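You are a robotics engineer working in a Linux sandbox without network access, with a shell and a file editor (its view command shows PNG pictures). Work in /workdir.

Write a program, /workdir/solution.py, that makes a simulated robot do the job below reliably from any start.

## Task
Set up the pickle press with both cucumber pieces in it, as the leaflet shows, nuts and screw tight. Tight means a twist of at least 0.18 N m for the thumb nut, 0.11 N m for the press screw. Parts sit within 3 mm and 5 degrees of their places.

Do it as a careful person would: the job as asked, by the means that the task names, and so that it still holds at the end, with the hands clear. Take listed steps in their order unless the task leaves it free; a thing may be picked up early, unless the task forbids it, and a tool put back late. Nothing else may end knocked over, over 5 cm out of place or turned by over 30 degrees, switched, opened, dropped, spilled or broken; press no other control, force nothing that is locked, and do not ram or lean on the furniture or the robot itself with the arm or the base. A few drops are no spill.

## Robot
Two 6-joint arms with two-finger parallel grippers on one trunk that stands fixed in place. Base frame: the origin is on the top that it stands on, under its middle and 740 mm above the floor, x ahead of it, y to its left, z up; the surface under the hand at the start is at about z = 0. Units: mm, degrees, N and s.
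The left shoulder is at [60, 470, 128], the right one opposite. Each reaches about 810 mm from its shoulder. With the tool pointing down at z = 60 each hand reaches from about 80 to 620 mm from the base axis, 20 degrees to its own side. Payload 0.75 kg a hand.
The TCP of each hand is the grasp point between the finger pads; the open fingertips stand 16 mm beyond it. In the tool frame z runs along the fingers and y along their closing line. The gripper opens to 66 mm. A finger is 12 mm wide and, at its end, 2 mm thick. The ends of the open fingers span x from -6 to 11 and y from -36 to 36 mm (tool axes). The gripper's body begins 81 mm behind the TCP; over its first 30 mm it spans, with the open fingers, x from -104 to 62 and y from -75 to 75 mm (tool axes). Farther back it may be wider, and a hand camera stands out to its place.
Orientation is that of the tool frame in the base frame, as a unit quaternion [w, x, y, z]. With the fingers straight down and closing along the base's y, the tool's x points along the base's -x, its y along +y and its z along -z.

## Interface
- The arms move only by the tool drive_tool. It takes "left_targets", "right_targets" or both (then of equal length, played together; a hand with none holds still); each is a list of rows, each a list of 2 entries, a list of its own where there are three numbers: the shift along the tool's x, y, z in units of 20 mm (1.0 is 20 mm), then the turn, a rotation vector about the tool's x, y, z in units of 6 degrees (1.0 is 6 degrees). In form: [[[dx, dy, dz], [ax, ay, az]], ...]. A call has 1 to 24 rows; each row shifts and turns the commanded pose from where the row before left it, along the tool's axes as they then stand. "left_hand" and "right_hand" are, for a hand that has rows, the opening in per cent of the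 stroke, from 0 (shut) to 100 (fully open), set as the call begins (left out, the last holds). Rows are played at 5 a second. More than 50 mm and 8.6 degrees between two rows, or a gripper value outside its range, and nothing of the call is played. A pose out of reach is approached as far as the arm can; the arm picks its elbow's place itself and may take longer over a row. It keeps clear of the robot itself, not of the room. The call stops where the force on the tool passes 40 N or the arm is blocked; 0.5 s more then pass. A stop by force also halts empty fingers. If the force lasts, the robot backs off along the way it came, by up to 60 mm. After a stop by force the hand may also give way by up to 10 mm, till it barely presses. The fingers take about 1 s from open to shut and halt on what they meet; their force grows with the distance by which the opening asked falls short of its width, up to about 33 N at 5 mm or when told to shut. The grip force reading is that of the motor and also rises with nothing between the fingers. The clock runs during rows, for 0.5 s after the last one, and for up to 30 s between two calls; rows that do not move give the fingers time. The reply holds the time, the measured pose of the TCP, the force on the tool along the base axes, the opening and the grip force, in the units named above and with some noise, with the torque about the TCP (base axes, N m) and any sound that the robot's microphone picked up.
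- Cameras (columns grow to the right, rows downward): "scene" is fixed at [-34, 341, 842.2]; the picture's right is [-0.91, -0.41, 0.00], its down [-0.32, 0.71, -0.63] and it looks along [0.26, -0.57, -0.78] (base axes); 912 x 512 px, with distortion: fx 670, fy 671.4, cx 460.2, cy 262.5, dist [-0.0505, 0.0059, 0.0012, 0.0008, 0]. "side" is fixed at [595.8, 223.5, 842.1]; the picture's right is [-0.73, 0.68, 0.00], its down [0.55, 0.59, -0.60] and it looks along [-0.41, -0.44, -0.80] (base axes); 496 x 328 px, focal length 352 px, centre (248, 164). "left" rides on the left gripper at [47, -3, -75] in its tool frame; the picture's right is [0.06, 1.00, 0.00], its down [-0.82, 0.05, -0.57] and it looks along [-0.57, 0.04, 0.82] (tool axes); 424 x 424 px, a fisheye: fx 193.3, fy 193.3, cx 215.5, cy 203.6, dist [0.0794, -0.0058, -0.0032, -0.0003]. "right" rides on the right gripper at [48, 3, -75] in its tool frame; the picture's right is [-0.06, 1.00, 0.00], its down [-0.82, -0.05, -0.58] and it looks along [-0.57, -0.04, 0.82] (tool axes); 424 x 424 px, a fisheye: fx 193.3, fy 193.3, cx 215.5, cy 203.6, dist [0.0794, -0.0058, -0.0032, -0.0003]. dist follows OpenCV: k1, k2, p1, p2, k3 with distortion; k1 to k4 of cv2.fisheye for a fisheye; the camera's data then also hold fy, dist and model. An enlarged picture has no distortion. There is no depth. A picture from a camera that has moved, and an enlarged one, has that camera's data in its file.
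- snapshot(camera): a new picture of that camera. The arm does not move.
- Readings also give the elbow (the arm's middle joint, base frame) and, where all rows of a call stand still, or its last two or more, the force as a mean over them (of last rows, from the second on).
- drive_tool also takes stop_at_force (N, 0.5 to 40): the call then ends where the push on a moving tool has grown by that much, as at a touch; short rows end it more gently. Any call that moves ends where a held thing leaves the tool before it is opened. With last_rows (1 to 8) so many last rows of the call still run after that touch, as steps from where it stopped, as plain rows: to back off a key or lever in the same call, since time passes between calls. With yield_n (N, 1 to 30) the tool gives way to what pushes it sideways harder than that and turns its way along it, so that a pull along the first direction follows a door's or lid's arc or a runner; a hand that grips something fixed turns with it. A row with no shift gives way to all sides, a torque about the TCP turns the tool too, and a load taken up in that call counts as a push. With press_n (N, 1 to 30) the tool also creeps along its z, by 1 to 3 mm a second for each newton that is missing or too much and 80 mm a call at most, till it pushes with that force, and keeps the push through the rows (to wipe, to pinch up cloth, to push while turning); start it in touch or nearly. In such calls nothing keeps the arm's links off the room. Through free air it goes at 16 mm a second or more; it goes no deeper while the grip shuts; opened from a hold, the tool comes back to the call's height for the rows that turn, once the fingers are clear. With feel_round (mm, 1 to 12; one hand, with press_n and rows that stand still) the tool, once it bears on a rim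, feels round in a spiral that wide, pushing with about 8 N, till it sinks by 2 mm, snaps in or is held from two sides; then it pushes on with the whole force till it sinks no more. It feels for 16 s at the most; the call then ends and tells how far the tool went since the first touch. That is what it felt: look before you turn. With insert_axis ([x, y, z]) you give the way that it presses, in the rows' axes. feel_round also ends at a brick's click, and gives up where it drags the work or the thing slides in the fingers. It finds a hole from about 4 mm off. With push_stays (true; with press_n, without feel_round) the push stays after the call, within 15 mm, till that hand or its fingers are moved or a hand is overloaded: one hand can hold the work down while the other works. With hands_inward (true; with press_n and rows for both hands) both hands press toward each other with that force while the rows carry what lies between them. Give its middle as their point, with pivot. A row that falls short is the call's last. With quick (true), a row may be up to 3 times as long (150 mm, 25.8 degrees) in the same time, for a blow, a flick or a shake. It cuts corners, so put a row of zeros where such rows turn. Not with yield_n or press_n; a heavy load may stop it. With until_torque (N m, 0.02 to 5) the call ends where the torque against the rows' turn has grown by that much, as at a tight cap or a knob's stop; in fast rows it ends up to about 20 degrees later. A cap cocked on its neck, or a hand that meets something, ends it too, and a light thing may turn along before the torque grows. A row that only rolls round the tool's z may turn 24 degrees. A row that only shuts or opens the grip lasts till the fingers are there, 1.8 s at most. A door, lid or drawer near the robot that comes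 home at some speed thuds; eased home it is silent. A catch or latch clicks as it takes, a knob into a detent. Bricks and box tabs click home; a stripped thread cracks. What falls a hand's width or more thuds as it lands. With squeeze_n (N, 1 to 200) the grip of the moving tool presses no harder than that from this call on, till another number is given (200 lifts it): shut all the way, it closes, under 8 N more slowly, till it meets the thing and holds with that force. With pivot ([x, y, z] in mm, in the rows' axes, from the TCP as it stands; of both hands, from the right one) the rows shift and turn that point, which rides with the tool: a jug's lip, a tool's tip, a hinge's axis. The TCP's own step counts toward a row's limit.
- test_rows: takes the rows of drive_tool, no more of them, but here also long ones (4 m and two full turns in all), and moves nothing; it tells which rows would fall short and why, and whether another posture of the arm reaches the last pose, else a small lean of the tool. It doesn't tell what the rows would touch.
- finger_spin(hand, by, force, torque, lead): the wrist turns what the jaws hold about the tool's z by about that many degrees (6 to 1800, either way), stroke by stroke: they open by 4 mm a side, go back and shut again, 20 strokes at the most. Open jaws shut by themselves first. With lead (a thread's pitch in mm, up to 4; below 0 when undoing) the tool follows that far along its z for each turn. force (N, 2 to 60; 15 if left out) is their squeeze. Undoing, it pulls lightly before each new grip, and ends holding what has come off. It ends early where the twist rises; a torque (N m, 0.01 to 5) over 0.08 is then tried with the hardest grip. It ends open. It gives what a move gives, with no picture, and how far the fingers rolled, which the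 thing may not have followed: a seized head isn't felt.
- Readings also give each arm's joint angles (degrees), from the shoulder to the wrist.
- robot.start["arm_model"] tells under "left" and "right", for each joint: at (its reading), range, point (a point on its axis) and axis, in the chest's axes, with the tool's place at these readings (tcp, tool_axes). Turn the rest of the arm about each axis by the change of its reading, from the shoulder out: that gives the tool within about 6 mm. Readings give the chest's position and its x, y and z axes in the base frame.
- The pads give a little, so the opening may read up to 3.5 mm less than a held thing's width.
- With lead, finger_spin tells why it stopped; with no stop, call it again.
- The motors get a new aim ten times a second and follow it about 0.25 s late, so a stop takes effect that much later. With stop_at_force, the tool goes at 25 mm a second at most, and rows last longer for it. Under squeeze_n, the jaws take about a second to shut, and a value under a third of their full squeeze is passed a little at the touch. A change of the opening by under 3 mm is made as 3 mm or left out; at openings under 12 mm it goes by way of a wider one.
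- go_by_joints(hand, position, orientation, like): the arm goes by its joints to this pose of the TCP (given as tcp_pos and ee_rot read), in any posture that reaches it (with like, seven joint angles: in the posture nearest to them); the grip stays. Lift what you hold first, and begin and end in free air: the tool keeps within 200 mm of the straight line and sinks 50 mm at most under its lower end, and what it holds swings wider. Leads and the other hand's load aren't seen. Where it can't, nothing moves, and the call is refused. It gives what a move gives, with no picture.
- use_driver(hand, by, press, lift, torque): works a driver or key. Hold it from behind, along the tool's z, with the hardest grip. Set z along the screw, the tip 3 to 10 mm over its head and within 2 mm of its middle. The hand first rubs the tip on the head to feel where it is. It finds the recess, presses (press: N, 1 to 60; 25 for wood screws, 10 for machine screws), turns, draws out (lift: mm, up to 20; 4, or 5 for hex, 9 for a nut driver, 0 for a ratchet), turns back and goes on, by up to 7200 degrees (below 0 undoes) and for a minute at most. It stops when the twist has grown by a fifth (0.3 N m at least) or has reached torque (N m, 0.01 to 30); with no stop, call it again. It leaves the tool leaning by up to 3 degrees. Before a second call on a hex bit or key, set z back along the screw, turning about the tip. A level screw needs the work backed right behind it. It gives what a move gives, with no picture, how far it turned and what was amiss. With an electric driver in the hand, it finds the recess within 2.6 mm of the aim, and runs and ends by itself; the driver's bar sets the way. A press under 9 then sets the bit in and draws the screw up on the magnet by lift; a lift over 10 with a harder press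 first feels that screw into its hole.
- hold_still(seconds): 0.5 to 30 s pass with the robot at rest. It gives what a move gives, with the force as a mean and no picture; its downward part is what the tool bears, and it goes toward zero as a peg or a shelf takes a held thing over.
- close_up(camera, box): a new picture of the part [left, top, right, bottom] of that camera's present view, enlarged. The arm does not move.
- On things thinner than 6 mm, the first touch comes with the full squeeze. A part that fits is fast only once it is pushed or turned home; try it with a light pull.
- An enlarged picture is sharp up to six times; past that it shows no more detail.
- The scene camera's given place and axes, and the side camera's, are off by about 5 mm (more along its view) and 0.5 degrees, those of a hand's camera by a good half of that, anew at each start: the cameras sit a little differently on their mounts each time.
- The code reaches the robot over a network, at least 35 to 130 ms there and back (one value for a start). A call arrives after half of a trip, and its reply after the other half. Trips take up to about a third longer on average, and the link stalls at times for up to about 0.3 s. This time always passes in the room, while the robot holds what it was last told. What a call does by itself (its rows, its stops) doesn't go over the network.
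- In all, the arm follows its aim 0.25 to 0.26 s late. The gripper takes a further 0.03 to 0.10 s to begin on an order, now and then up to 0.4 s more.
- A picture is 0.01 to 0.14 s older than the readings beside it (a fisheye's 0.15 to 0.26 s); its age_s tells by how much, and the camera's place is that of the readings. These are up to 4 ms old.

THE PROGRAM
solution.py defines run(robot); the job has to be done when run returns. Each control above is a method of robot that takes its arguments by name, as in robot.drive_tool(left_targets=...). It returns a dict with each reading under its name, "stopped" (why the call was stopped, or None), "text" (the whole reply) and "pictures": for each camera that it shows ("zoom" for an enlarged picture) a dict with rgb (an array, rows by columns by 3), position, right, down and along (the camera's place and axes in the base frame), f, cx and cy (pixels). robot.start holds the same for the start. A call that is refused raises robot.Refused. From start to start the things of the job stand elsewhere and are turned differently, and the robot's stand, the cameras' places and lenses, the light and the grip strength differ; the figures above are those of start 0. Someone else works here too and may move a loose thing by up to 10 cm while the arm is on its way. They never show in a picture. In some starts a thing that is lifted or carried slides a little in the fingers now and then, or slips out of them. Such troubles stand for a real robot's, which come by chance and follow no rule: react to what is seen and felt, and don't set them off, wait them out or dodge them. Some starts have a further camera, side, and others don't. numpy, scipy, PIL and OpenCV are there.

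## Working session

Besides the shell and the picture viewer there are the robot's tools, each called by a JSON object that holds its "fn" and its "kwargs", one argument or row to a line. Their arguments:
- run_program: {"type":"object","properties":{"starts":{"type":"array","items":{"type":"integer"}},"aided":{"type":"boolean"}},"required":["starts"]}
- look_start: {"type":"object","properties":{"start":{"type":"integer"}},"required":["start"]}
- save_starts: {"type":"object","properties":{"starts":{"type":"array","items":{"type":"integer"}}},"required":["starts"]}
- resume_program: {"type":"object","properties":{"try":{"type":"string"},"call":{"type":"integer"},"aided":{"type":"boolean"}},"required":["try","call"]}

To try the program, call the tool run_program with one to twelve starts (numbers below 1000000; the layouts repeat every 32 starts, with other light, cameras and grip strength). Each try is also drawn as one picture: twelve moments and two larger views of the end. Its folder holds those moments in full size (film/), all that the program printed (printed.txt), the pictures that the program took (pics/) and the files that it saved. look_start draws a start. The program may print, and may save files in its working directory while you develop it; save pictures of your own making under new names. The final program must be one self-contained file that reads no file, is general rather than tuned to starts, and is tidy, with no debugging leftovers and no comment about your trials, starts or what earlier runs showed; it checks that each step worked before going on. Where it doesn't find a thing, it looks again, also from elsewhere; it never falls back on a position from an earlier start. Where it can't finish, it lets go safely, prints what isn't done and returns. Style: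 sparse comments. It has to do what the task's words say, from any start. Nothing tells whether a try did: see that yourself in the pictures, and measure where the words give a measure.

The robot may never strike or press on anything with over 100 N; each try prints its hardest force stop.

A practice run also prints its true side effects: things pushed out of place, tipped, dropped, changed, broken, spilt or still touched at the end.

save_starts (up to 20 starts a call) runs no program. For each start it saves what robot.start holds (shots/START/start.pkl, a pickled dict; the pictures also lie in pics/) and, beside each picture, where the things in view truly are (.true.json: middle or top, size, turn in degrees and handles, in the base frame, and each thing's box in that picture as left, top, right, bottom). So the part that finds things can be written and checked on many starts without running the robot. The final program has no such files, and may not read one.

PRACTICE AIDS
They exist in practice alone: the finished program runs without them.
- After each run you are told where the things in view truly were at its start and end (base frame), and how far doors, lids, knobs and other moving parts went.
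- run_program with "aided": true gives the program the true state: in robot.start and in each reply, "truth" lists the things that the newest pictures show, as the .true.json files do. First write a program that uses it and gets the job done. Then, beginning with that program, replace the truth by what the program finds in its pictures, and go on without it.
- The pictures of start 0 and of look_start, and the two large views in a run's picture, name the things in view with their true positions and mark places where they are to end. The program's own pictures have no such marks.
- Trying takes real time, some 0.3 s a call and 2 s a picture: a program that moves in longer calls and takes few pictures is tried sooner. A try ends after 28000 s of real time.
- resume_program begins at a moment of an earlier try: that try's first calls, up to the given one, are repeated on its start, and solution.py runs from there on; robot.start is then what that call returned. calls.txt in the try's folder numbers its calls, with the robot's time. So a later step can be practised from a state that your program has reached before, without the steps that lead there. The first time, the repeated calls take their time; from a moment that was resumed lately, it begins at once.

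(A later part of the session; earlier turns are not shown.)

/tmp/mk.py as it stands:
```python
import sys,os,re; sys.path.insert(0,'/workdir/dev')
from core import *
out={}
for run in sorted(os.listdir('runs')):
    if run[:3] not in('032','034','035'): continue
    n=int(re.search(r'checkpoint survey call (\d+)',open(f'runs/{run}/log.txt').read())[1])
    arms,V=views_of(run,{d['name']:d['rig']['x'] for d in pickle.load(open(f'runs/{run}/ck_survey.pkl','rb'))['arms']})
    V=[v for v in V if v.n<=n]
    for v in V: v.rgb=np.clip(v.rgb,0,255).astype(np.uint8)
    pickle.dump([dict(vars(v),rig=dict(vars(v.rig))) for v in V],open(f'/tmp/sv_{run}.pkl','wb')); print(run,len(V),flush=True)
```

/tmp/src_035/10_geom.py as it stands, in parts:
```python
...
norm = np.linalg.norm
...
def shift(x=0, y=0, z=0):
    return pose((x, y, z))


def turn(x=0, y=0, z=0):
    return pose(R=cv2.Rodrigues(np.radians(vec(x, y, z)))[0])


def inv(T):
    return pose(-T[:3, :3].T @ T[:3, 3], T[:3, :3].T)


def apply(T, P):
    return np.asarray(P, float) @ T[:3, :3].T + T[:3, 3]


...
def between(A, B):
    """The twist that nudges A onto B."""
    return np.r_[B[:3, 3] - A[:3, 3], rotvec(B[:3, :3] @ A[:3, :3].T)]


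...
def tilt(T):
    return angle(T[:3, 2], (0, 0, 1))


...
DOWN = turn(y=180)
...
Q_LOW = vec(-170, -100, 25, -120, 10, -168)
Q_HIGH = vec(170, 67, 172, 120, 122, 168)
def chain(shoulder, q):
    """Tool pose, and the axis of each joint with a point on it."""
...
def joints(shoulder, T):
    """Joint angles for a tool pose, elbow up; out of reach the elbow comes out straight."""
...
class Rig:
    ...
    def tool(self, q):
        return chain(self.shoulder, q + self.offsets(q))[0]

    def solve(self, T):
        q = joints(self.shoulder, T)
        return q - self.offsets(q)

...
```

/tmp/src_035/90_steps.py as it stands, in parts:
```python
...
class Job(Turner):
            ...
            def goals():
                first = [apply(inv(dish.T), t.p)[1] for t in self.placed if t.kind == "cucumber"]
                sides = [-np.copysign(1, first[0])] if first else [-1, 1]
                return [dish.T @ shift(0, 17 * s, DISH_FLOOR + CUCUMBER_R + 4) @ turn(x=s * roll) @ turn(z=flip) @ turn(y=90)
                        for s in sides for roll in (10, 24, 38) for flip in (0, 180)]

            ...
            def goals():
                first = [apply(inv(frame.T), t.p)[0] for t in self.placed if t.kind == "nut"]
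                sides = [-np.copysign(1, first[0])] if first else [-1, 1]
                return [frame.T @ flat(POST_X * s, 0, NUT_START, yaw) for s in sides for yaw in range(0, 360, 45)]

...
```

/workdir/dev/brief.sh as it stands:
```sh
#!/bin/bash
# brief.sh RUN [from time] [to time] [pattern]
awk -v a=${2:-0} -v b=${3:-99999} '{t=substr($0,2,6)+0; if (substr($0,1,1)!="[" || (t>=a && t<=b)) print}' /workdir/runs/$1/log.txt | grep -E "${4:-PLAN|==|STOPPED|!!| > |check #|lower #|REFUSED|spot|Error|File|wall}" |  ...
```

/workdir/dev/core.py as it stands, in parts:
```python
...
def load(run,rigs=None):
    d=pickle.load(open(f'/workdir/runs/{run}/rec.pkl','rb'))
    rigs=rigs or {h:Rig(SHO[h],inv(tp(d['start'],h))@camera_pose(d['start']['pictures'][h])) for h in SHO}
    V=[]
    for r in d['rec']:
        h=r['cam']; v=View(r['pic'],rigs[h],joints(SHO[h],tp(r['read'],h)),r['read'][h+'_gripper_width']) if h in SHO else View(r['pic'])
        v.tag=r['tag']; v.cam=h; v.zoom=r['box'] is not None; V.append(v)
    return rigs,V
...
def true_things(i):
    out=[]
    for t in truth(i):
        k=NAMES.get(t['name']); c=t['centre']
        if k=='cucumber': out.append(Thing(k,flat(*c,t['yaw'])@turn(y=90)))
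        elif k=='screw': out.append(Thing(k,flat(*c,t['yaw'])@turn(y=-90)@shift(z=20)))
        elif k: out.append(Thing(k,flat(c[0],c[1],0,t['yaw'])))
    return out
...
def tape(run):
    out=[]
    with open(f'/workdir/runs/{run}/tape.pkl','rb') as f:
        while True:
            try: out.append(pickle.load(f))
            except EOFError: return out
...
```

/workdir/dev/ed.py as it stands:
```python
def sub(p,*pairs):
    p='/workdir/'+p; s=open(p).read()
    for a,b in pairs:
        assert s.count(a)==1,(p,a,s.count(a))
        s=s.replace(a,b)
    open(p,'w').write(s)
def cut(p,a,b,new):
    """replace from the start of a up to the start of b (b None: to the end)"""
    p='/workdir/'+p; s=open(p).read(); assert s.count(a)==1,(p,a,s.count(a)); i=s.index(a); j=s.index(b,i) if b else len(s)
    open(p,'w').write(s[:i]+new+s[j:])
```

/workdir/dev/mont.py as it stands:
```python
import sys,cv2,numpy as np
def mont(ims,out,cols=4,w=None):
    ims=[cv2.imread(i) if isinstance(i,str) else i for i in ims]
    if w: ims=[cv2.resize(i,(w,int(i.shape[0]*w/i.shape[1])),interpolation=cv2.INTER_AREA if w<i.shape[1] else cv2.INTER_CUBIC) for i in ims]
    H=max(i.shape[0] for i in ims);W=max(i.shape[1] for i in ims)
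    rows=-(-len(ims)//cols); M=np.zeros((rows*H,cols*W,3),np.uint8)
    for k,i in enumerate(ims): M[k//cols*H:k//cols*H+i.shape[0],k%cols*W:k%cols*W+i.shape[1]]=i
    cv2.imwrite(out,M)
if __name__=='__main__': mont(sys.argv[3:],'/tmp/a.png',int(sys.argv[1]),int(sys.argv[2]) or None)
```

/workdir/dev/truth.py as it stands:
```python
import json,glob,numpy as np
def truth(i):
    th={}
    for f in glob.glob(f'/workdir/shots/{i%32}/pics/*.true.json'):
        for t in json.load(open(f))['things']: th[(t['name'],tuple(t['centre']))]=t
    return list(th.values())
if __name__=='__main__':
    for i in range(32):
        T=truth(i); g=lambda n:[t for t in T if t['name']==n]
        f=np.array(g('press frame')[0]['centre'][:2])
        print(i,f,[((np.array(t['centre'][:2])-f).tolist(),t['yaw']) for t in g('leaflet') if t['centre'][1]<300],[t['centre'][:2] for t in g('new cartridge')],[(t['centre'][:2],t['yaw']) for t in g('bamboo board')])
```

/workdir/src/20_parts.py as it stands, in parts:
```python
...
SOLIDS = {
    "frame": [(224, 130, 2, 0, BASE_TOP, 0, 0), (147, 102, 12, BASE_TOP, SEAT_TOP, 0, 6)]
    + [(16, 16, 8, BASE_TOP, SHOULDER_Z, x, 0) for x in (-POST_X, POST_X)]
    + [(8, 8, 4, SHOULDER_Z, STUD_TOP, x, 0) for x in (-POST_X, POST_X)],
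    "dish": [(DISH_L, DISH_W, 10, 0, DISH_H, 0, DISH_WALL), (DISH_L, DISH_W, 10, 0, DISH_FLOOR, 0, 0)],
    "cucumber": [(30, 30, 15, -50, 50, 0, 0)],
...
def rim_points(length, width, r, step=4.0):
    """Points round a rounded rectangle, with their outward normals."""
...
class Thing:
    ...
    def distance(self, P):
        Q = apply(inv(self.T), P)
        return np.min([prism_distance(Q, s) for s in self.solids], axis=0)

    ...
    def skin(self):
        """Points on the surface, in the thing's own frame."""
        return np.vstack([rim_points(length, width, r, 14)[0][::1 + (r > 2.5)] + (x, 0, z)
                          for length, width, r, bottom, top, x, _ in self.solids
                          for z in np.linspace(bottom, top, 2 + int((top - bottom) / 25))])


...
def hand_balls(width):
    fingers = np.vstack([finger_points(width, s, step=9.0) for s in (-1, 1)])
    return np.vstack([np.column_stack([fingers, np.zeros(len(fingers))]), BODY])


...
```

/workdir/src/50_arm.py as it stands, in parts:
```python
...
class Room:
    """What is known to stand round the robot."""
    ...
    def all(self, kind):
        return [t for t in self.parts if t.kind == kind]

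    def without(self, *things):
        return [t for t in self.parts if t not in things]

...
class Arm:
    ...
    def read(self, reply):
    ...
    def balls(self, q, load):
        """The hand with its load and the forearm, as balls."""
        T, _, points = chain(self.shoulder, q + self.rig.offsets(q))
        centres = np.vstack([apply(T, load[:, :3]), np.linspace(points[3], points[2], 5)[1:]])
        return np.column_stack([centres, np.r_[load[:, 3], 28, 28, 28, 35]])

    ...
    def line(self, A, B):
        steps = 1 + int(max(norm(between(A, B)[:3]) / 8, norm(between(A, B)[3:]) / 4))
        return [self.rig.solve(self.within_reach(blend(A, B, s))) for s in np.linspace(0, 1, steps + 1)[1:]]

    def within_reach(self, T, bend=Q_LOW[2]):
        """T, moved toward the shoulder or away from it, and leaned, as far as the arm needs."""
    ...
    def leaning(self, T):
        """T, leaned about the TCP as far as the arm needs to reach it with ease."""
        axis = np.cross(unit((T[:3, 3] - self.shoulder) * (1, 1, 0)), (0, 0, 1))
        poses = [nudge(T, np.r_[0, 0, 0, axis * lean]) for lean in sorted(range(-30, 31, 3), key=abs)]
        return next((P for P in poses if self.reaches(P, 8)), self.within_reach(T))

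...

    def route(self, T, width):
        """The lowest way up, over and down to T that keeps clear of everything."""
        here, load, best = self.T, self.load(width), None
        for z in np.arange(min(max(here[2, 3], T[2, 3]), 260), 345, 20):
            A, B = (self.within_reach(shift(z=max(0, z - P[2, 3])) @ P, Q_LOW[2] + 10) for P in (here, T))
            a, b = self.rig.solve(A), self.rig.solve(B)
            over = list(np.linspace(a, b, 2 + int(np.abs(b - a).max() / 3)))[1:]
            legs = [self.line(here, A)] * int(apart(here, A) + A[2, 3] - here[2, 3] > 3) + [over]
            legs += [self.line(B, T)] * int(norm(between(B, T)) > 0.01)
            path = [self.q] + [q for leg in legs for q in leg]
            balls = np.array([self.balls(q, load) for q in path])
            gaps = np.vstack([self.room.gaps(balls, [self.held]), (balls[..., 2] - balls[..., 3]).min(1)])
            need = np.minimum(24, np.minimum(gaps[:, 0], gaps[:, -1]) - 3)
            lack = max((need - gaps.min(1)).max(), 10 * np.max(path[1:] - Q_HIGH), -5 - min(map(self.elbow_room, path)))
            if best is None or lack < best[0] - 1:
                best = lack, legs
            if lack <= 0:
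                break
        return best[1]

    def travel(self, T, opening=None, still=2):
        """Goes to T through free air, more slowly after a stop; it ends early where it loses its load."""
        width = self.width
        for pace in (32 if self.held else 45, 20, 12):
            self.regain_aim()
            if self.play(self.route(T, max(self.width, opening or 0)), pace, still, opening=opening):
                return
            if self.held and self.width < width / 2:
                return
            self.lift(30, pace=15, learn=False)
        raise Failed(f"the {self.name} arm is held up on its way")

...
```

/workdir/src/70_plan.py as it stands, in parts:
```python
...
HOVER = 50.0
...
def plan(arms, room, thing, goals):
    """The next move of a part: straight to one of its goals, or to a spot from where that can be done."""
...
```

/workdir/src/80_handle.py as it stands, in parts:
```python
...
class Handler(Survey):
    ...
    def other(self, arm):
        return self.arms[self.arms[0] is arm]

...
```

```bash
cd /workdir && cat >> dev/core.py <<'E'
_new=lambda c,d:(lambda o:(vars(o).update(d),o)[1])(c.__new__(c))
def job_of(run,ck):
    st=pickle.load(open(f'/workdir/runs/{run}/ck_{ck}.pkl','rb')); room=Room(); room.parts=[_new(Thing,dict(d,solids=SOLIDS[d['kind']])) for d in st['parts']]; room.frame=room.all('frame')[0]; arms=[]
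    for d in st['arms']:
        a=_new(Arm,dict(d,failures=[])); a.rig=_new(Rig,d['rig']); a.room=room; arms.append(a)
    return room,arms
E
cat > /tmp/d.py <<'E'
import sys,os; sys.path.insert(0,'/workdir/dev')
from core import *
for run,n in (('039_start98',59),('039_start88',58)):
    room,arms=job_of(run,'survey'); a=arms[1]; dish=room.all('dish')[0]; Tp=[x for x in tape(run) if 'refused' not in x[2]]
    a.read(Tp[n-2][2]); a.grasp=inv(dish.T)@a.T; a.held=dish; a.read(Tp[n-1][2])
    T=chain(a.shoulder,a.q)[0]; print(run,'frame',room.frame.p,a.rig.x)
    for r in Tp[n][1]['left_targets']:
        T=T@shift(*np.array(r[0])*20)@turn(*np.array(r[1])*6); q=joints(a.shoulder,T); B=a.balls(q,a.load(2.5)); D=a.rig.tool(q)@inv(a.grasp)
        print('  ',T[:3,3].round(),'dish',D[:3,3].round(),'tilt %.0f'%tilt(D),'q2 %.0f'%q[2],'gap %.0f'%(room.frame.distance(B[:,:3])-B[:,3]).min())
E
python3 /tmp/d.py
```

```text
039_start98 frame [346.56 -68.56   0.27] [-0.43  0.17 -0.17  2.02  0.39  3.18 -0.26  0.44  2.71 -0.5  -4.23 -0.09 -0.43  0.09]
   [315. 157.  70.] dish [357. 139.  28.] tilt 1 q2 101 gap 31
   [315. 156.  94.] dish [357. 139.  52.] tilt 1 q2 98 gap 44
   [315. 156. 118.] dish [357. 139.  76.] tilt 1 q2 96 gap 44
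   [315. 156. 142.] dish [357. 139. 100.] tilt 1 q2 92 gap 45
   [315. 156. 142.] dish [357. 139. 100.] tilt 1 q2 92 gap 45
   [318. 130. 133.] dish [360. 114.  90.] tilt 3 q2 86 gap 20
   [321. 100. 136.] dish [362.  83.  94.] tilt 3 q2 78 gap 2
   [321.  70. 138.] dish [362.  53.  95.] tilt 3 q2 70 gap 18
   [318.  42. 138.] dish [359.  24.  95.] tilt 3 q2 61 gap 22
   [311.  15. 136.] dish [352.  -3.  93.] tilt 2 q2 53 gap 22
   [302.  -9. 132.] dish [343. -27.  90.] tilt 2 q2 45 gap 12
   [289. -30. 127.] dish [330. -49.  85.] tilt 2 q2 37 gap 3
   [289. -30. 127.] dish [330. -49.  85.] tilt 2 q2 37 gap 3
   [292. -36. 107.] dish [333. -55.  65.] tilt 2 q2 37 gap 9
   [295. -43.  87.] dish [336. -61.  45.] tilt 2 q2 37 gap 15
   [297. -49.  66.] dish [338. -68.  25.] tilt 2 q2 35 gap -2
   [297. -49.  66.] dish [338. -68.  25.] tilt 2 q2 35 gap -2
   [297. -49.  66.] dish [338. -68.  25.] tilt 2 q2 35 gap -2
   [297. -49.  66.] dish [338. -68.  25.] tilt 2 q2 35 gap -2
   [297. -49.  66.] dish [338. -68.  25.] tilt 2 q2 35 gap -2
039_start88 frame [ 398.21 -123.83    0.13] [ 0.01  0.24 -0.38 -0.65 -1.07 -3.97 -0.42  0.12  4.17  0.05 -3.71  0.01 -0.01 -0.11]
   [469. 147.  79.] dish [474. 183.  37.] tilt 0 q2 88 gap 101
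   [470. 147. 108.] dish [474. 183.  66.] tilt 0 q2 85 gap 114
   [470. 147. 136.] dish [475. 183.  94.] tilt 0 q2 82 gap 131
   [470. 147. 165.] dish [475. 183. 123.] tilt 0 q2 78 gap 151
   [470. 147. 165.] dish [475. 183. 123.] tilt 0 q2 78 gap 151
   [467. 131. 142.] dish [473. 168. 102.] tilt 4 q2 75 gap 123
   [461. 108. 141.] dish [471. 145. 100.] tilt 6 q2 72 gap 111
   [455.  87. 139.] dish [468. 122.  99.] tilt 7 q2 68 gap 101
   [447.  65. 138.] dish [465.  99.  97.] tilt 8 q2 65 gap 90
   [438.  44. 137.] dish [460.  76.  96.] tilt 9 q2 61 gap 71
   [429.  24. 136.] dish [455.  53.  95.] tilt 9 q2 58 gap 50
   [419.   5. 135.] dish [448.  30.  94.] tilt 9 q2 54 gap 30
   [408. -14. 135.] dish [441.   7.  94.] tilt 9 q2 51 gap 10
   [397. -31. 135.] dish [432. -16.  94.] tilt 8 q2 48 gap -2
   [384. -48. 136.] dish [422. -38.  94.] tilt 7 q2 45 gap 11
   [372. -64. 137.] dish [411. -60.  95.] tilt 6 q2 42 gap 27
   [358. -80. 138.] dish [399. -82.  96.] tilt 4 q2 39 gap 13
   [345. -94. 139.] dish [ 385. -102.   98.] tilt 2 q2 36 gap 3
   [345. -94. 139.] dish [ 385. -102.   98.] tilt 2 q2 36 gap 3
   [346. -98. 111.] dish [ 387. -105.   70.] tilt 3 q2 37 gap 0
   [ 351. -106.   86.] dish [ 392. -115.   45.] tilt 2 q2 37 gap 8
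   [ 354. -113.   58.] dish [ 395. -121.   18.] tilt 2 q2 36 gap -5
   [ 354. -113.   58.] dish [ 395. -121.   18.] tilt 2 q2 36 gap -5
   [ 354. -113.   58.] dish [ 395. -121.   18.] tilt 2 q2 36 gap -5
```

```bash
cd /workdir && cat > dev/routetest.py <<'E'
# least true clearance of every route of a nominal job, with dense sampling
import sys; sys.path.insert(0,'/workdir/dev')
from core import *
H={'dish':(25,0),'cucumber':(62,0),'lid':(35,0),'yoke':(55,0),'nut':(30,20),'screw':(20,0)}
def dense(arm,legs,width):
    path=[arm.q]+[q for l in legs for q in l]; path=[q for a,b in zip(path,path[1:]) for q in np.linspace(a,b,2+int(np.abs(b-a).max()/0.5))[1:]]
    load=hand_balls(width)
    if arm.held:
        s=np.vstack([rim_points(l,w,r,3)[0]+(x,0,z) for l,w,r,b,t,x,_ in arm.held.solids for z in np.linspace(b,t,2+int((t-b)/12))]); s=apply(inv(arm.grasp),s); load=np.vstack([load,np.c_[s,np.zeros(len(s))]])
    B=np.array([arm.balls(q,load) for q in path]); things=arm.room.without(arm.held)
    G=np.array([(t.distance(B[...,:3])-B[...,3]).min(1) for t in things]); k=np.argmin(G.min(1)-np.minimum(15,np.minimum(G[:,0],G[:,-1])))
    return G[k].min(),min(G[k,0],G[k,-1]),things[k].kind
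for i in map(int,sys.argv[1:]):
    class R: start=pickle.load(open(f'/workdir/shots/{i}/start.pkl','rb'))
    job=Job(R); room=job.room; room.parts=true_things(i); room.frame=room.all('frame')[0]; out=[]; tt=[]
    def go(arm,T,width,tag):
        t0=time.time(); legs=arm.route(T,width); tt.append(time.time()-t0); g,e,k=dense(arm,legs,width)
        if g<min(12,e-4): out.append(f'{tag}/{k} {g:.0f}<{e:.0f}')
        arm.q=arm.rig.solve(T)
    def bring(thing,goals,put):
        for k in range(3):
            m=plan(job.arms,room,thing,goals()); a=m.arm; o=job.other(a); T=thing.T@m.grip.G
            go(o,shift(300,390*o.side,290)@DOWN,66,'park')
            go(a,a.within_reach(T@shift(z=-HOVER)),66,'to '+thing.kind); a.q=a.rig.solve(shift(z=12)@T); a.held,a.grasp=thing,m.grip.G
            h,aside=H[thing.kind] if m.final else (25,0)
            go(a,a.leaning(shift(z=h)@m.goal@a.grasp@shift(-aside)),m.grip.width,thing.kind+'*'*(not m.final)); a.held=None; thing.T=m.goal
            a.q=a.rig.solve(a.within_reach(shift(z=20*m.final)@m.goal@m.grip.G@shift(z=-HOVER)))
            if m.final: break
        job.placed.append(thing)
    job.bring=bring
    for s in ('seat_dish','load_cucumbers','lay_lid','fit_yoke','tighten_nuts','tighten_screw'): getattr(job,s)()
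    print(i,'; '.join(out),f'| {sum(tt):.1f}s max {max(tt):.1f}',flush=True)
E
(python3 dev/routetest.py 0 2 5 20 > /tmp/p1.txt & python3 dev/routetest.py 24 9 23 3 > /tmp/p2.txt; wait); echo before; cat /tmp/p1.txt /tmp/p2.txt
PYTHONPATH=dev python3 - <<'E'
from ed import *
cut('src/50_arm.py','    def route(self, T, width):','    def travel(','''    def route(self, T, width):
        """The lowest way up, over and down to T that keeps clear of everything, or else the clearest."""
        here, load, best = self.T, self.load(width), None
        for z, lean in itertools.product(np.arange(min(max(here[2, 3], T[2, 3]), 260), 345, 20), (False, True)):
            raised = [shift(z=max(0, z - P[2, 3])) @ P for P in (here, T)]
            A, B = (self.leaning(P) if lean else self.within_reach(P, Q_LOW[2] + 10) for P in raised)
            if lean and np.allclose([A, B], raised):
                continue
            a, b = self.rig.solve(A), self.rig.solve(B)
            over = list(np.linspace(a, b, 2 + int(np.abs(b - a).max() / 3)))[1:]
            legs = [self.line(here, A)] * int(norm(between(here, A)) > 3) + [over]
            legs += [self.line(B, T)] * int(norm(between(B, T)) > 0.01)
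            lack = self.tightness([self.q] + [q for leg in legs for q in leg], load)
            if best is None or lack < best[0] - 1:
                best = lack, legs
            if lack < 1:
                break
        return best[1]

    def tightness(self, path, load):
        """How much clearance a path lacks; right at its ends it may be as near to things as the ends are."""
        balls = np.array([self.balls(q, load) for q in path])
        gaps = np.vstack([self.room.gaps(balls, [self.held]), (balls[..., 2] - balls[..., 3]).min(1)])
        xy = np.array([self.rig.tool(q)[:2, 3] for q in path])
        need = np.minimum(*(gaps[:, [end]] - 3 + norm(xy - xy[end], axis=1) / 2 for end in (0, -1)))
        limits = 10 * np.max(path[1:] - Q_HIGH), -5 - min(map(self.elbow_room, path))
        return np.maximum(0, np.r_[(np.minimum(need, 24) - gaps).max(1), limits]).sum()

''')
sub('src/20_parts.py',('[::1 + (r > 2.5)]','[::1 + (2 * r == width)]'))
E
(python3 dev/routetest.py 0 2 5 20 > /tmp/p1.txt & python3 dev/routetest.py 24 9 23 3 > /tmp/p2.txt; wait); echo after; cat /tmp/p1.txt /tmp/p2.txt
```

```text
before
0  | 4.0s max 1.4
2 dish/frame 3<15 | 4.3s max 1.5
5 dish/frame 4<17 | 2.9s max 0.8
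20 dish/frame 4<17 | 2.4s max 0.9
24 dish/frame -1<17 | 3.7s max 1.6
9  | 1.8s max 0.3
23  | 2.6s max 0.5
3 dish/frame 4<17 | 4.0s max 1.5
after
0  | 2.9s max 0.8
2  | 6.2s max 2.0
5  | 2.3s max 0.5
20  | 2.8s max 0.7
24  | 5.3s max 1.4
9  | 3.7s max 0.7
23  | 4.5s max 1.0
3  | 4.2s max 1.8
```

```bash
cd /workdir && (python3 dev/routetest.py 1 4 6 7 8 10 11 12 13 14 15 16 > /tmp/p1.txt & python3 dev/routetest.py 17 18 19 21 22 25 26 27 28 29 30 31 > /tmp/p2.txt; wait); cat /tmp/p1.txt /tmp/p2.txt | tr '\n' ' '; echo; cat > dev/jumps.py <<'E'
# things that moved on the table between sightings, with the nearest hand's distance before and after
import sys,pickle,numpy as np
def tape(run):
    out=[]
    with open(f'/workdir/runs/{run}/tape.pkl','rb') as f:
        while True:
            try: out.append(pickle.load(f))
            except EOFError: return out
for run in sys.argv[1:]:
    known=[]; out=[]; tcp={}; t=0
    for n,(name,k,r) in enumerate([x for x in tape(run) if 'refused' not in x[2]]):
        for h in('left','right'):
            if h+'_tcp_pos' in r: tcp[h]=np.array(r[h+'_tcp_pos'])
        t=r.get('time',t); tr=r.get('truth'); tr=tr if isinstance(tr,list) else (tr or {}).get('things',[])
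        for x in tr:
            c=np.array(x['centre']); same=[e for e in known if e['name']==x['name']]
            d=min(np.linalg.norm(p-c) for p in tcp.values())
            e=min(same,key=lambda e:np.linalg.norm(e['c']-c),default=None)
            two=x['name'] in('cucumber piece','thumb nut','leaflet')
            if e is None or (two and len(same)<2 and np.linalg.norm(e['c']-c)>25): known.append(dict(name=x['name'],c=c,d=d,yaw=x['yaw'])); continue
            if np.linalg.norm(e['c']-c)>8 and abs(e['c'][2]-c[2])<8 and c[2]<(70 if 'frame' in x['name'] else 200 if 'leaf' in x['name'] else 40): out.append(f"#{n} t{t:.0f} {x['name'].split()[-1]} {e['c'][:2].astype(int)}->{c[:2].astype(int)} yaw{x['yaw']-e['yaw']:.0f} d{e['d']:.0f}/{d:.0f}")
            e.update(c=c,d=d,yaw=x['yaw'])
    if out: print(run,'; '.join(out))
E
python3 dev/jumps.py $(ls runs | grep -E '^03[2459]') | cut -c1-420
```

```text
1  | 13.0s max 3.5 4  | 3.2s max 1.2 6  | 5.0s max 1.2 7  | 7.3s max 1.7 8  | 2.7s max 0.9 10  | 10.5s max 3.2 11  | 3.7s max 1.4 12  | 6.4s max 1.6 13  | 5.0s max 1.3 14  | 3.6s max 0.7 15  | 3.1s max 1.2 16  | 3.2s max 1.0 17  | 7.8s max 2.6 18  | 4.2s max 1.2 19  | 4.1s max 1.2 21  | 6.3s max 2.5 22  | 3.6s max 1.3 25  | 3.5s max 1.0 26  | 4.7s max 1.7 27  | 11.4s max 2.8 28  | 3.4s max 1.4 29  | 2.8s max 1.1 30  | 2.4s max 1.0 31  | 2.1s max 0.7 
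032_start64 #241 t435 nut [ 148 -366]->[ 205 -395] yaw7 d424/93
032_start65 #491 t811 screw [160 -68]->[160 -63] yaw-1 d33/32
032_start66 #379 t607 frame [356 -67]->[365 -68] yaw-5 d112/113
032_start67 #270 t493 nut [ 104 -343]->[ 133 -100] yaw6 d18/19
034_start68 #324 t569 frame [397 -70]->[408 -77] yaw-7 d107/116; #331 t577 frame [408 -77]->[406 -67] yaw-3 d114/103; #354 t620 frame [410 -63]->[424 -94] yaw-8 d106/130; #367 t643 frame [424 -94]->[429 -65] yaw1 d125/94
034_start69 #89 t192 piece [93 43]->[284  95] yaw-201 d14/268
034_start70 #100 t216 piece [119  44]->[121 100] yaw26 d482/89; #101 t216 piece [121 100]->[124 120] yaw8 d89/104; #212 t397 frame [ 345 -120]->[ 341 -111] yaw-10 d121/119; #328 t520 frame [ 342 -103]->[348 -97] yaw4 d122/114; #587 t884 frame [333 -66]->[337 -52] yaw0 d118/131; #587 t884 board [256 106]->[255 117] yaw5 d299/312; #624 t923 frame [337 -52]->[339 -38] yaw0 d117/130; #624 t923 board [255 117]->[253 128] 
034_start71 #62 t143 lid [ 365 -265]->[ 360 -297] yaw-3 d311/265; #62 t143 frame [345 -70]->[ 382 -121] yaw-19 d224/110; #62 t143 leaflet [560 -54]->[577 -59] yaw0 d267/278; #105 t222 dish [285 -34]->[292 -33] yaw-3 d32/16; #111 t232 piece [308 -31]->[318 -33] yaw-5 d9/57; #140 t306 piece [316 -28]->[305 -20] yaw2 d38/60
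034_start72 #237 t430 nut [ 329 -390]->[ 249 -428] yaw19 d64/91
034_start74 #277 t539 frame [344 -70]->[367 -55] yaw-13 d111/98; #381 t660 frame [370 -49]->[372 -39] yaw-1 d105/160
035_start78 #62 t135 dish [389 214]->[385 218] yaw0 d51/51
035_start79 #216 t368 stand [ 250 -248]->[ 247 -257] yaw5 d177/179; #217 t370 nut [  99 -282]->[ 167 -330] yaw-295 d295/275; #217 t370 nut [ 167 -330]->[  99 -282] yaw295 d275/304; #218 t372 nut [  99 -282]->[ 167 -330] yaw-295 d304/282; #218 t372 nut [ 167 -330]->[  99 -282] yaw295 d282/310; #219 t372 nut [  99 -282]->[ 167 -330] yaw-295 d310/282; #219 t372 nut [ 167 -330]->[  99 -282] yaw295 d282/310; #220 t372 nut
035_start82 #88 t182 piece [106 -57]->[281 178] yaw-22 d14/295
035_start83 #264 t447 nut [ 131 -332]->[ 135 -101] yaw6 d16/16
035_start84 #57 t128 bar [277 -32]->[269 -34] yaw5 d282/119; #57 t128 frame [395 -70]->[366 -62] yaw16 d279/31; #101 t200 piece [119  61]->[356 226] yaw32 d292/21; #101 t200 piece [356 226]->[119  61] yaw-32 d21/292; #102 t202 piece [119  61]->[354 228] yaw32 d292/21; #102 t202 piece [354 228]->[119  61] yaw-32 d21/291; #103 t203 piece [119  61]->[353 228] yaw31 d291/22; #103 t203 piece [353 228]->[119  61] yaw-31 d2
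035_start85 #127 t240 lid [ 316 -396]->[ 311 -398] yaw0 d13/14
035_start86 #137 t244 lid [ 283 -460]->[ 277 -460] yaw0 d14/13; #346 t578 frame [407 -53]->[412 -42] yaw-3 d120/116
039_start88 #58 t133 frame [ 395 -120]->[ 369 -113] yaw14 d277/24; #365 t626 screw [ 145 -115]->[  85 -111] yaw-87 d28/117
039_start89 #81 t176 piece [107 211]->[223  79] yaw-41 d13/223
039_start90 #95 t201 piece [209 146]->[171 -54] yaw-264 d11/263
039_start91 #49 t119 dish [356 135]->[382  78] yaw-1 d370/123; #85 t180 piece [139 108]->[193  54] yaw17 d28/282
039_start93 #80 t168 piece [150 130]->[277  60] yaw101 d20/235
039_start98 #59 t143 lid [ 425 -290]->[ 440 -362] yaw35 d319/311; #59 t143 frame [345 -70]->[ 354 -222] yaw-12 d229/184
```

```bash
cd /workdir && dev/brief.sh 039_start88 595 720 "PLAN|spot|STOPPED|inspect|picked|==|!!|check|lower|witness| > " | cut -c1-200; echo; dev/brief.sh 039_start92 100 720 "PLAN|spot|left the|==|!!" | cut -c1-170
```

```text
[608.7] check #355 [0.21 0.37 0.38 0. 0. 0. ]
[609.8] == checkpoint tighten_nuts call 356
[609.8] PLAN screw [127.69 -115.65 21.58] right final=True cost 1.9 lean 28 G [1.24 0. 4.06] goal [356.74 -116.49 154.68] tilt 90>0
[622.3] picked #363 w 40.0 off [0.7 0.01 -1.69 0.1 0.01 0.24]
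[625.5] STOPPED drive_tool stopped in row 5 (right hand): the held thing left the tool; the commanded pose is now the measured one
[633.3] spot #369 True screw [88.37 -113.38 9. ] h-152.1 t180.0 s0.88/107 TRUE [85.0, -111.0, 30.0] -172.0 180
[633.3] !! inspect Retry 1486
[633.3] PLAN screw [88.37 -113.38 9. ] right final=False cost 36.2 lean 45 G [5.98 2.18 -30.12] goal [130. -100. 21.] tilt 180>90
[647.2] picked #377 w 10.2 off [0.33 0.14 1.24 -0.23 0.58 -0.12]
[654.7] inspect #382 w 9.9 off [4.47 0.28 -0.86 0.69 25.85 0.51] screw [130.71 -104.69 38.4 ] h98.2 t114.9 s0.82/18 TRUE [128.0, -118.0, 40.0] -180.0 91
[663.9] STOPPED drive_tool stopped in row 3 (right hand): the force on the tool passed its limit at 44 N (the readings are from after the stop); the commanded pose is now the measured one
[665.4] STOPPED drive_tool stopped in row 5 (right hand): the force on the tool passed its limit at 42 N (the readings are from after the stop); the commanded pose is now the measured one
[665.4] lower #389 [6.57 2.58 16.89 2.23 3.4 -2.11] F [1.8 -3. 8.4]
[668.1] PLAN screw [130. -100. 21.] right final=True cost 1.3 lean 28 G [1.24 0. 4.06] goal [356.74 -116.49 154.68] tilt 90>0
[677.8] spot #396 True screw [72.55 -83.33 20.97] h-80.9 t68.1 s0.82/18 TRUE [70.0, -103.0, 21.0] 2.0 90
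[677.8] !! pick Retry 1431
[677.8] PLAN screw [72.55 -83.33 20.97] left final=True cost 0.9 lean 6 G [1.24 0. 4.06] goal [356.74 -116.49 154.68] tilt 68>0
[690.1] spot #400 True screw [71.91 -83.37 20.61] h90.4 t89.3 s0.82/18 TRUE [70.0, -103.0, 21.0] 2.0 90
[690.1] !! pick Retry 1431
[690.1] PLAN screw [71.91 -83.37 20.61] left final=False cost 15.9 lean 1 G [3. 0. -3.] goal [130. -75. 21.] tilt 89>90
[705.0] picked #410 w 39.4 off [0.86 -0.01 0.49 0.23 0.07 0.03]
[708.6] inspect #414 w 39.4 off [-2.57 0.07 2.76 0.21 0.88 0.42] screw [128.33 -77.2 46.82] h89.9 t89.5 s0.91/69 TRUE [126.0, -94.0, 51.0] 0.0 94
[712.4] lower #416 [0.4 -0.82 -1.62 0.52 -0.21 -0.2 ] F [-0.7 9.7 -1.3]
[715.2] PLAN screw [130. -75. 21.] right final=True cost 1.3 lean 28 G [1.24 0. 4.06] goal [356.74 -116.49 154.68] tilt 90>0

[117.9] == checkpoint survey call 48
[117.9] PLAN dish [372.02 112.52 0.47] left final=True cost 4.3 lean 0 G [20. 41. 42.] goal [346.02 -71.71 22.24] tilt 0>0
[161.9] == checkpoint seat_dish call 75
[161.9] PLAN cucumber [323.79 230.04 17.22] left final=True cost 2.3 lean 0 G [-9. -0. 0.] goal [362.64 -71.09 45.65] tilt 90>90
[206.1] PLAN cucumber [95.36 201.08 15.06] right final=True cost 18.7 lean 22 G [-9.64 -2.58 -3.31] goal [328.74 -71.42 45.44] tilt 89>90
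[224.5] !! pick Retry 1451
[224.5] PLAN cucumber [94.71 201.82 17.57] left final=False cost 18.0 lean 0 G [-9. -0. 0.] goal [205. 0. 15.] tilt 90>90
[271.7] PLAN cucumber [205. 0. 15.] right final=True cost 1.7 lean 0 G [-9. 0. -0.] goal [328.74 -71.42 45.44] tilt 90>90
[310.6] == checkpoint load_cucumbers call 146
[310.6] PLAN lid [39.54 -234.18 0.11] right final=True cost 0.5 lean 0 G [1.53 -1.29 28. ] goal [345.55 -71.09 55.83] tilt 0>0
[331.6] STOPPED drive_tool stopped in row 5 (right hand): the held thing left the tool; the commanded pose is now the measured one
[336.9] spot #161 True lid [37.76 -200.5 0.17] h0.5 t0.0 s1.00/217 TRUE [37.0, -200.0, 15.0] 1.0 0
[336.9] !! inspect Retry 1486
[336.9] PLAN lid [37.76 -200.5 0.17] right final=True cost 0.6 lean 0 G [-1.53 1.29 28. ] goal [345.55 -71.09 55.83] tilt 0>0
[351.3] STOPPED drive_tool stopped in row 5 (right hand): the held thing left the tool; the commanded pose is now the measured one
[356.8] spot #174 True lid [36.96 -192.46 0.16] h9.3 t0.0 s1.00/213 TRUE [36.0, -192.0, 15.0] 9.0 0
[356.8] !! inspect Retry 1486
[356.8] PLAN lid [36.96 -192.46 0.16] right final=True cost 0.7 lean 0 G [-1.53 1.29 28. ] goal [345.55 -71.09 55.83] tilt 0>0
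[394.7] == checkpoint lay_lid call 198
[394.7] PLAN yoke [117.5 -30.33 -0.17] right final=True cost 1.5 lean 0 G [20. 0. 19.] goal [345.48 -72.44 92.36] tilt 0>0
[434.1] == checkpoint fit_yoke call 224
[434.1] PLAN nut [187.79 -110.8 -0.2 ] right final=True cost 0.2 lean 0 G [1. 1.73 21. ] goal [346.08 -162.03 114.25] tilt 0>0
[585.9] PLAN nut [454.5 -358.55 -0.14] right final=True cost 11.4 lean 4 G [0.58 1. 21.47] goal [347.28 14.35 115.72] tilt 0>0
```

```bash
cd /workdir && grep -il "crack" runs/03*/log.txt; cat > dev/lidoff.py <<'E'
import sys,pickle,numpy as np
def tape(run):
    out=[]
    with open(f'/workdir/runs/{run}/tape.pkl','rb') as f:
        while True:
            try: out.append(pickle.load(f))
            except EOFError: return out
for run in sys.argv[1:]:
    out=[]; last=None; t=0
    for n,(name,k,r) in enumerate([x for x in tape(run) if 'refused' not in x[2]]):
        t=r.get('time',t); tr=r.get('truth'); tr=tr if isinstance(tr,list) else (tr or {}).get('things',[]); d={x['name']:x for x in tr}
        if 'drop lid' in d and 'enamel dish' in d and abs(d['drop lid']['centre'][2]-71)<2:
            a=np.radians(d['enamel dish']['yaw']); v=np.subtract(d['drop lid']['centre'],d['enamel dish']['centre'])[:2]
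            out.append((t,v@(np.cos(a),np.sin(a)),v@(-np.sin(a),np.cos(a)),(d['drop lid']['yaw']-d['enamel dish']['yaw']+90)%180-90))
    if out:
        o=np.array(out); print(run,' | '.join('t%.0f %.1f %.1f %.1f°'%tuple(c.mean(0)) for c in np.array_split(o,5) if len(c)),'| end',o[-3:].mean(0)[1:].round(1))
E
python3 dev/lidoff.py $(ls runs | grep -E '^03[59]'); grep -h -A0 "check #" runs/039_start91/log.txt | sed -n 4p
```

```text
035_start77 t294 1.0 1.0 0.0° | t391 0.8 1.7 -0.1° | t491 0.3 2.0 -0.1° | t605 0.1 1.4 -0.3° | t704 0.2 1.7 -0.3° | end [0.5 2.2 0. ]
035_start78 t310 0.1 0.9 0.0° | t419 0.8 0.6 0.1° | t535 0.5 0.7 0.0° | t638 0.4 0.0 0.0° | t752 0.4 0.6 0.0° | end [0.5 0.9 0. ]
035_start79 t284 1.0 1.0 0.0° | t311 1.0 1.0 0.0° | t345 1.0 1.0 0.0° | t375 1.0 1.0 0.0° | t406 1.0 1.0 0.0° | end [1. 1. 0.]
035_start80 t307 0.0 1.0 1.0° | t404 0.4 1.4 0.5° | t493 0.1 1.8 0.1° | t602 -0.0 1.0 0.0° | t705 0.4 1.8 0.0° | end [0.5 2.2 0. ]
035_start81 t356 2.7 -0.0 0.0° | t563 2.1 0.5 0.0° | t727 2.2 0.4 0.8° | t942 2.9 0.6 0.5° | t1109 2.9 0.1 0.4° | end [ 2.  -0.2  0. ]
035_start82 t335 1.0 -0.1 0.0° | t435 1.3 -0.3 0.7° | t529 1.1 -0.0 0.9° | t633 1.6 0.0 0.4° | t735 1.5 -0.3 0.5° | end [ 1.4 -0.4  0. ]
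035_start83 t317 -1.0 1.1 0.0° | t441 -1.0 1.0 0.0° | t557 -0.7 1.2 0.0° | t657 -1.0 1.0 0.0° | t777 -1.1 0.9 0.0° | end [-1.1  0.9  0. ]
035_start84 t316 -1.7 1.5 -1.0° | t320 -1.7 1.5 -1.0° | t322 -1.7 1.5 -1.0° | t322 -1.7 1.5 -1.0° | t323 -1.7 1.5 -1.0° | end [-1.7  1.5 -1. ]
035_start85 t307 -1.2 -0.7 0.0° | t435 -1.8 -0.8 0.2° | t553 -1.3 -0.9 0.1° | t671 -1.7 -0.6 0.0° | t801 -1.4 -0.2 0.1° | end [-1.4  0.1  0. ]
035_start86 t300 3.0 0.0 1.0° | t409 2.2 0.1 1.0° | t511 2.2 0.0 0.8° | t630 2.2 -0.4 1.0° | t745 2.3 0.5 1.0° | end [1.9 0.7 1. ]
035_start87 t333 3.0 -2.0 0.0° | t432 2.9 -2.4 -0.1° | t526 3.0 -2.5 0.0° | t634 3.0 -2.1 -0.7° | t738 2.6 -2.0 -0.0° | end [ 2.4 -1.8  0. ]
039_start88 t329 -0.5 -1.9 0.0° | t444 -0.6 -1.1 0.5° | t556 -0.9 -0.5 0.5° | t676 -1.2 -0.8 0.0° | t794 -0.7 -0.2 0.0° | end [0. 0. 0.]
039_start89 t304 -1.0 -0.2 2.0° | t410 -1.0 -0.6 1.6° | t512 -0.9 -0.6 1.6° | t610 -1.0 -1.0 2.0° | t712 -1.0 -0.3 2.0° | end [-1. -0.  2.]
039_start90 t305 0.0 1.0 0.0° | t410 -0.5 1.0 -0.4° | t500 -0.4 1.0 -0.7° | t608 -0.9 1.1 -0.0° | t709 -0.9 1.1 0.0° | end [-0.9  1.1  0. ]
039_start91 t301 1.0 2.0 0.0° | t412 1.0 2.2 0.0° | t510 1.0 2.2 0.0° | t623 1.1 3.0 0.0° | t731 1.1 2.9 0.0° | end [1.1 3.  0. ]
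039_start92 t436 1.0 1.8 0.3° | t550 1.0 1.4 0.3° | t651 1.2 1.6 0.3° | t763 1.9 2.0 0.9° | t878 1.1 2.0 0.0° | end [1.1 2.  0. ]
039_start93 t271 0.0 0.0 1.0° | t363 0.2 -0.4 0.6° | t461 0.7 -0.2 0.5° | t560 -0.0 -0.1 0.6° | t649 0.0 0.0 0.9° | end [0. 0. 1.]
039_start94 t319 0.0 0.0 1.0° | t420 -0.7 -0.5 0.4° | t511 -0.7 -0.4 0.6° | t616 -0.1 -0.8 0.1° | t711 -0.7 -1.0 0.0° | end [-1. -1.  0.]
039_start95 t301 1.0 0.0 0.0° | t408 1.0 0.6 0.6° | t509 1.0 1.0 0.2° | t612 1.0 0.1 0.1° | t716 1.0 1.0 1.0° | end [1. 1. 1.]
039_start96 t279 -1.0 2.0 -1.0° | t378 -1.1 2.1 -0.3° | t470 -1.1 2.2 -0.3° | t569 -1.0 2.0 -0.8° | t659 -1.0 2.0 -1.0° | end [-1.  2. -1.]
039_start97 t330 -1.0 1.0 0.0° | t445 -1.1 1.0 0.4° | t537 -1.0 1.0 0.7° | t646 -1.1 1.0 0.7° | t754 -1.0 1.0 0.8° | end [-1.1  0.9  1. ]
039_start99 t325 0.0 2.0 0.0° | t432 0.0 1.8 0.8° | t529 0.0 1.6 0.5° | t645 -0.1 2.0 0.0° | t753 0.0 1.2 0.0° | end [0. 1. 0.]
--
```

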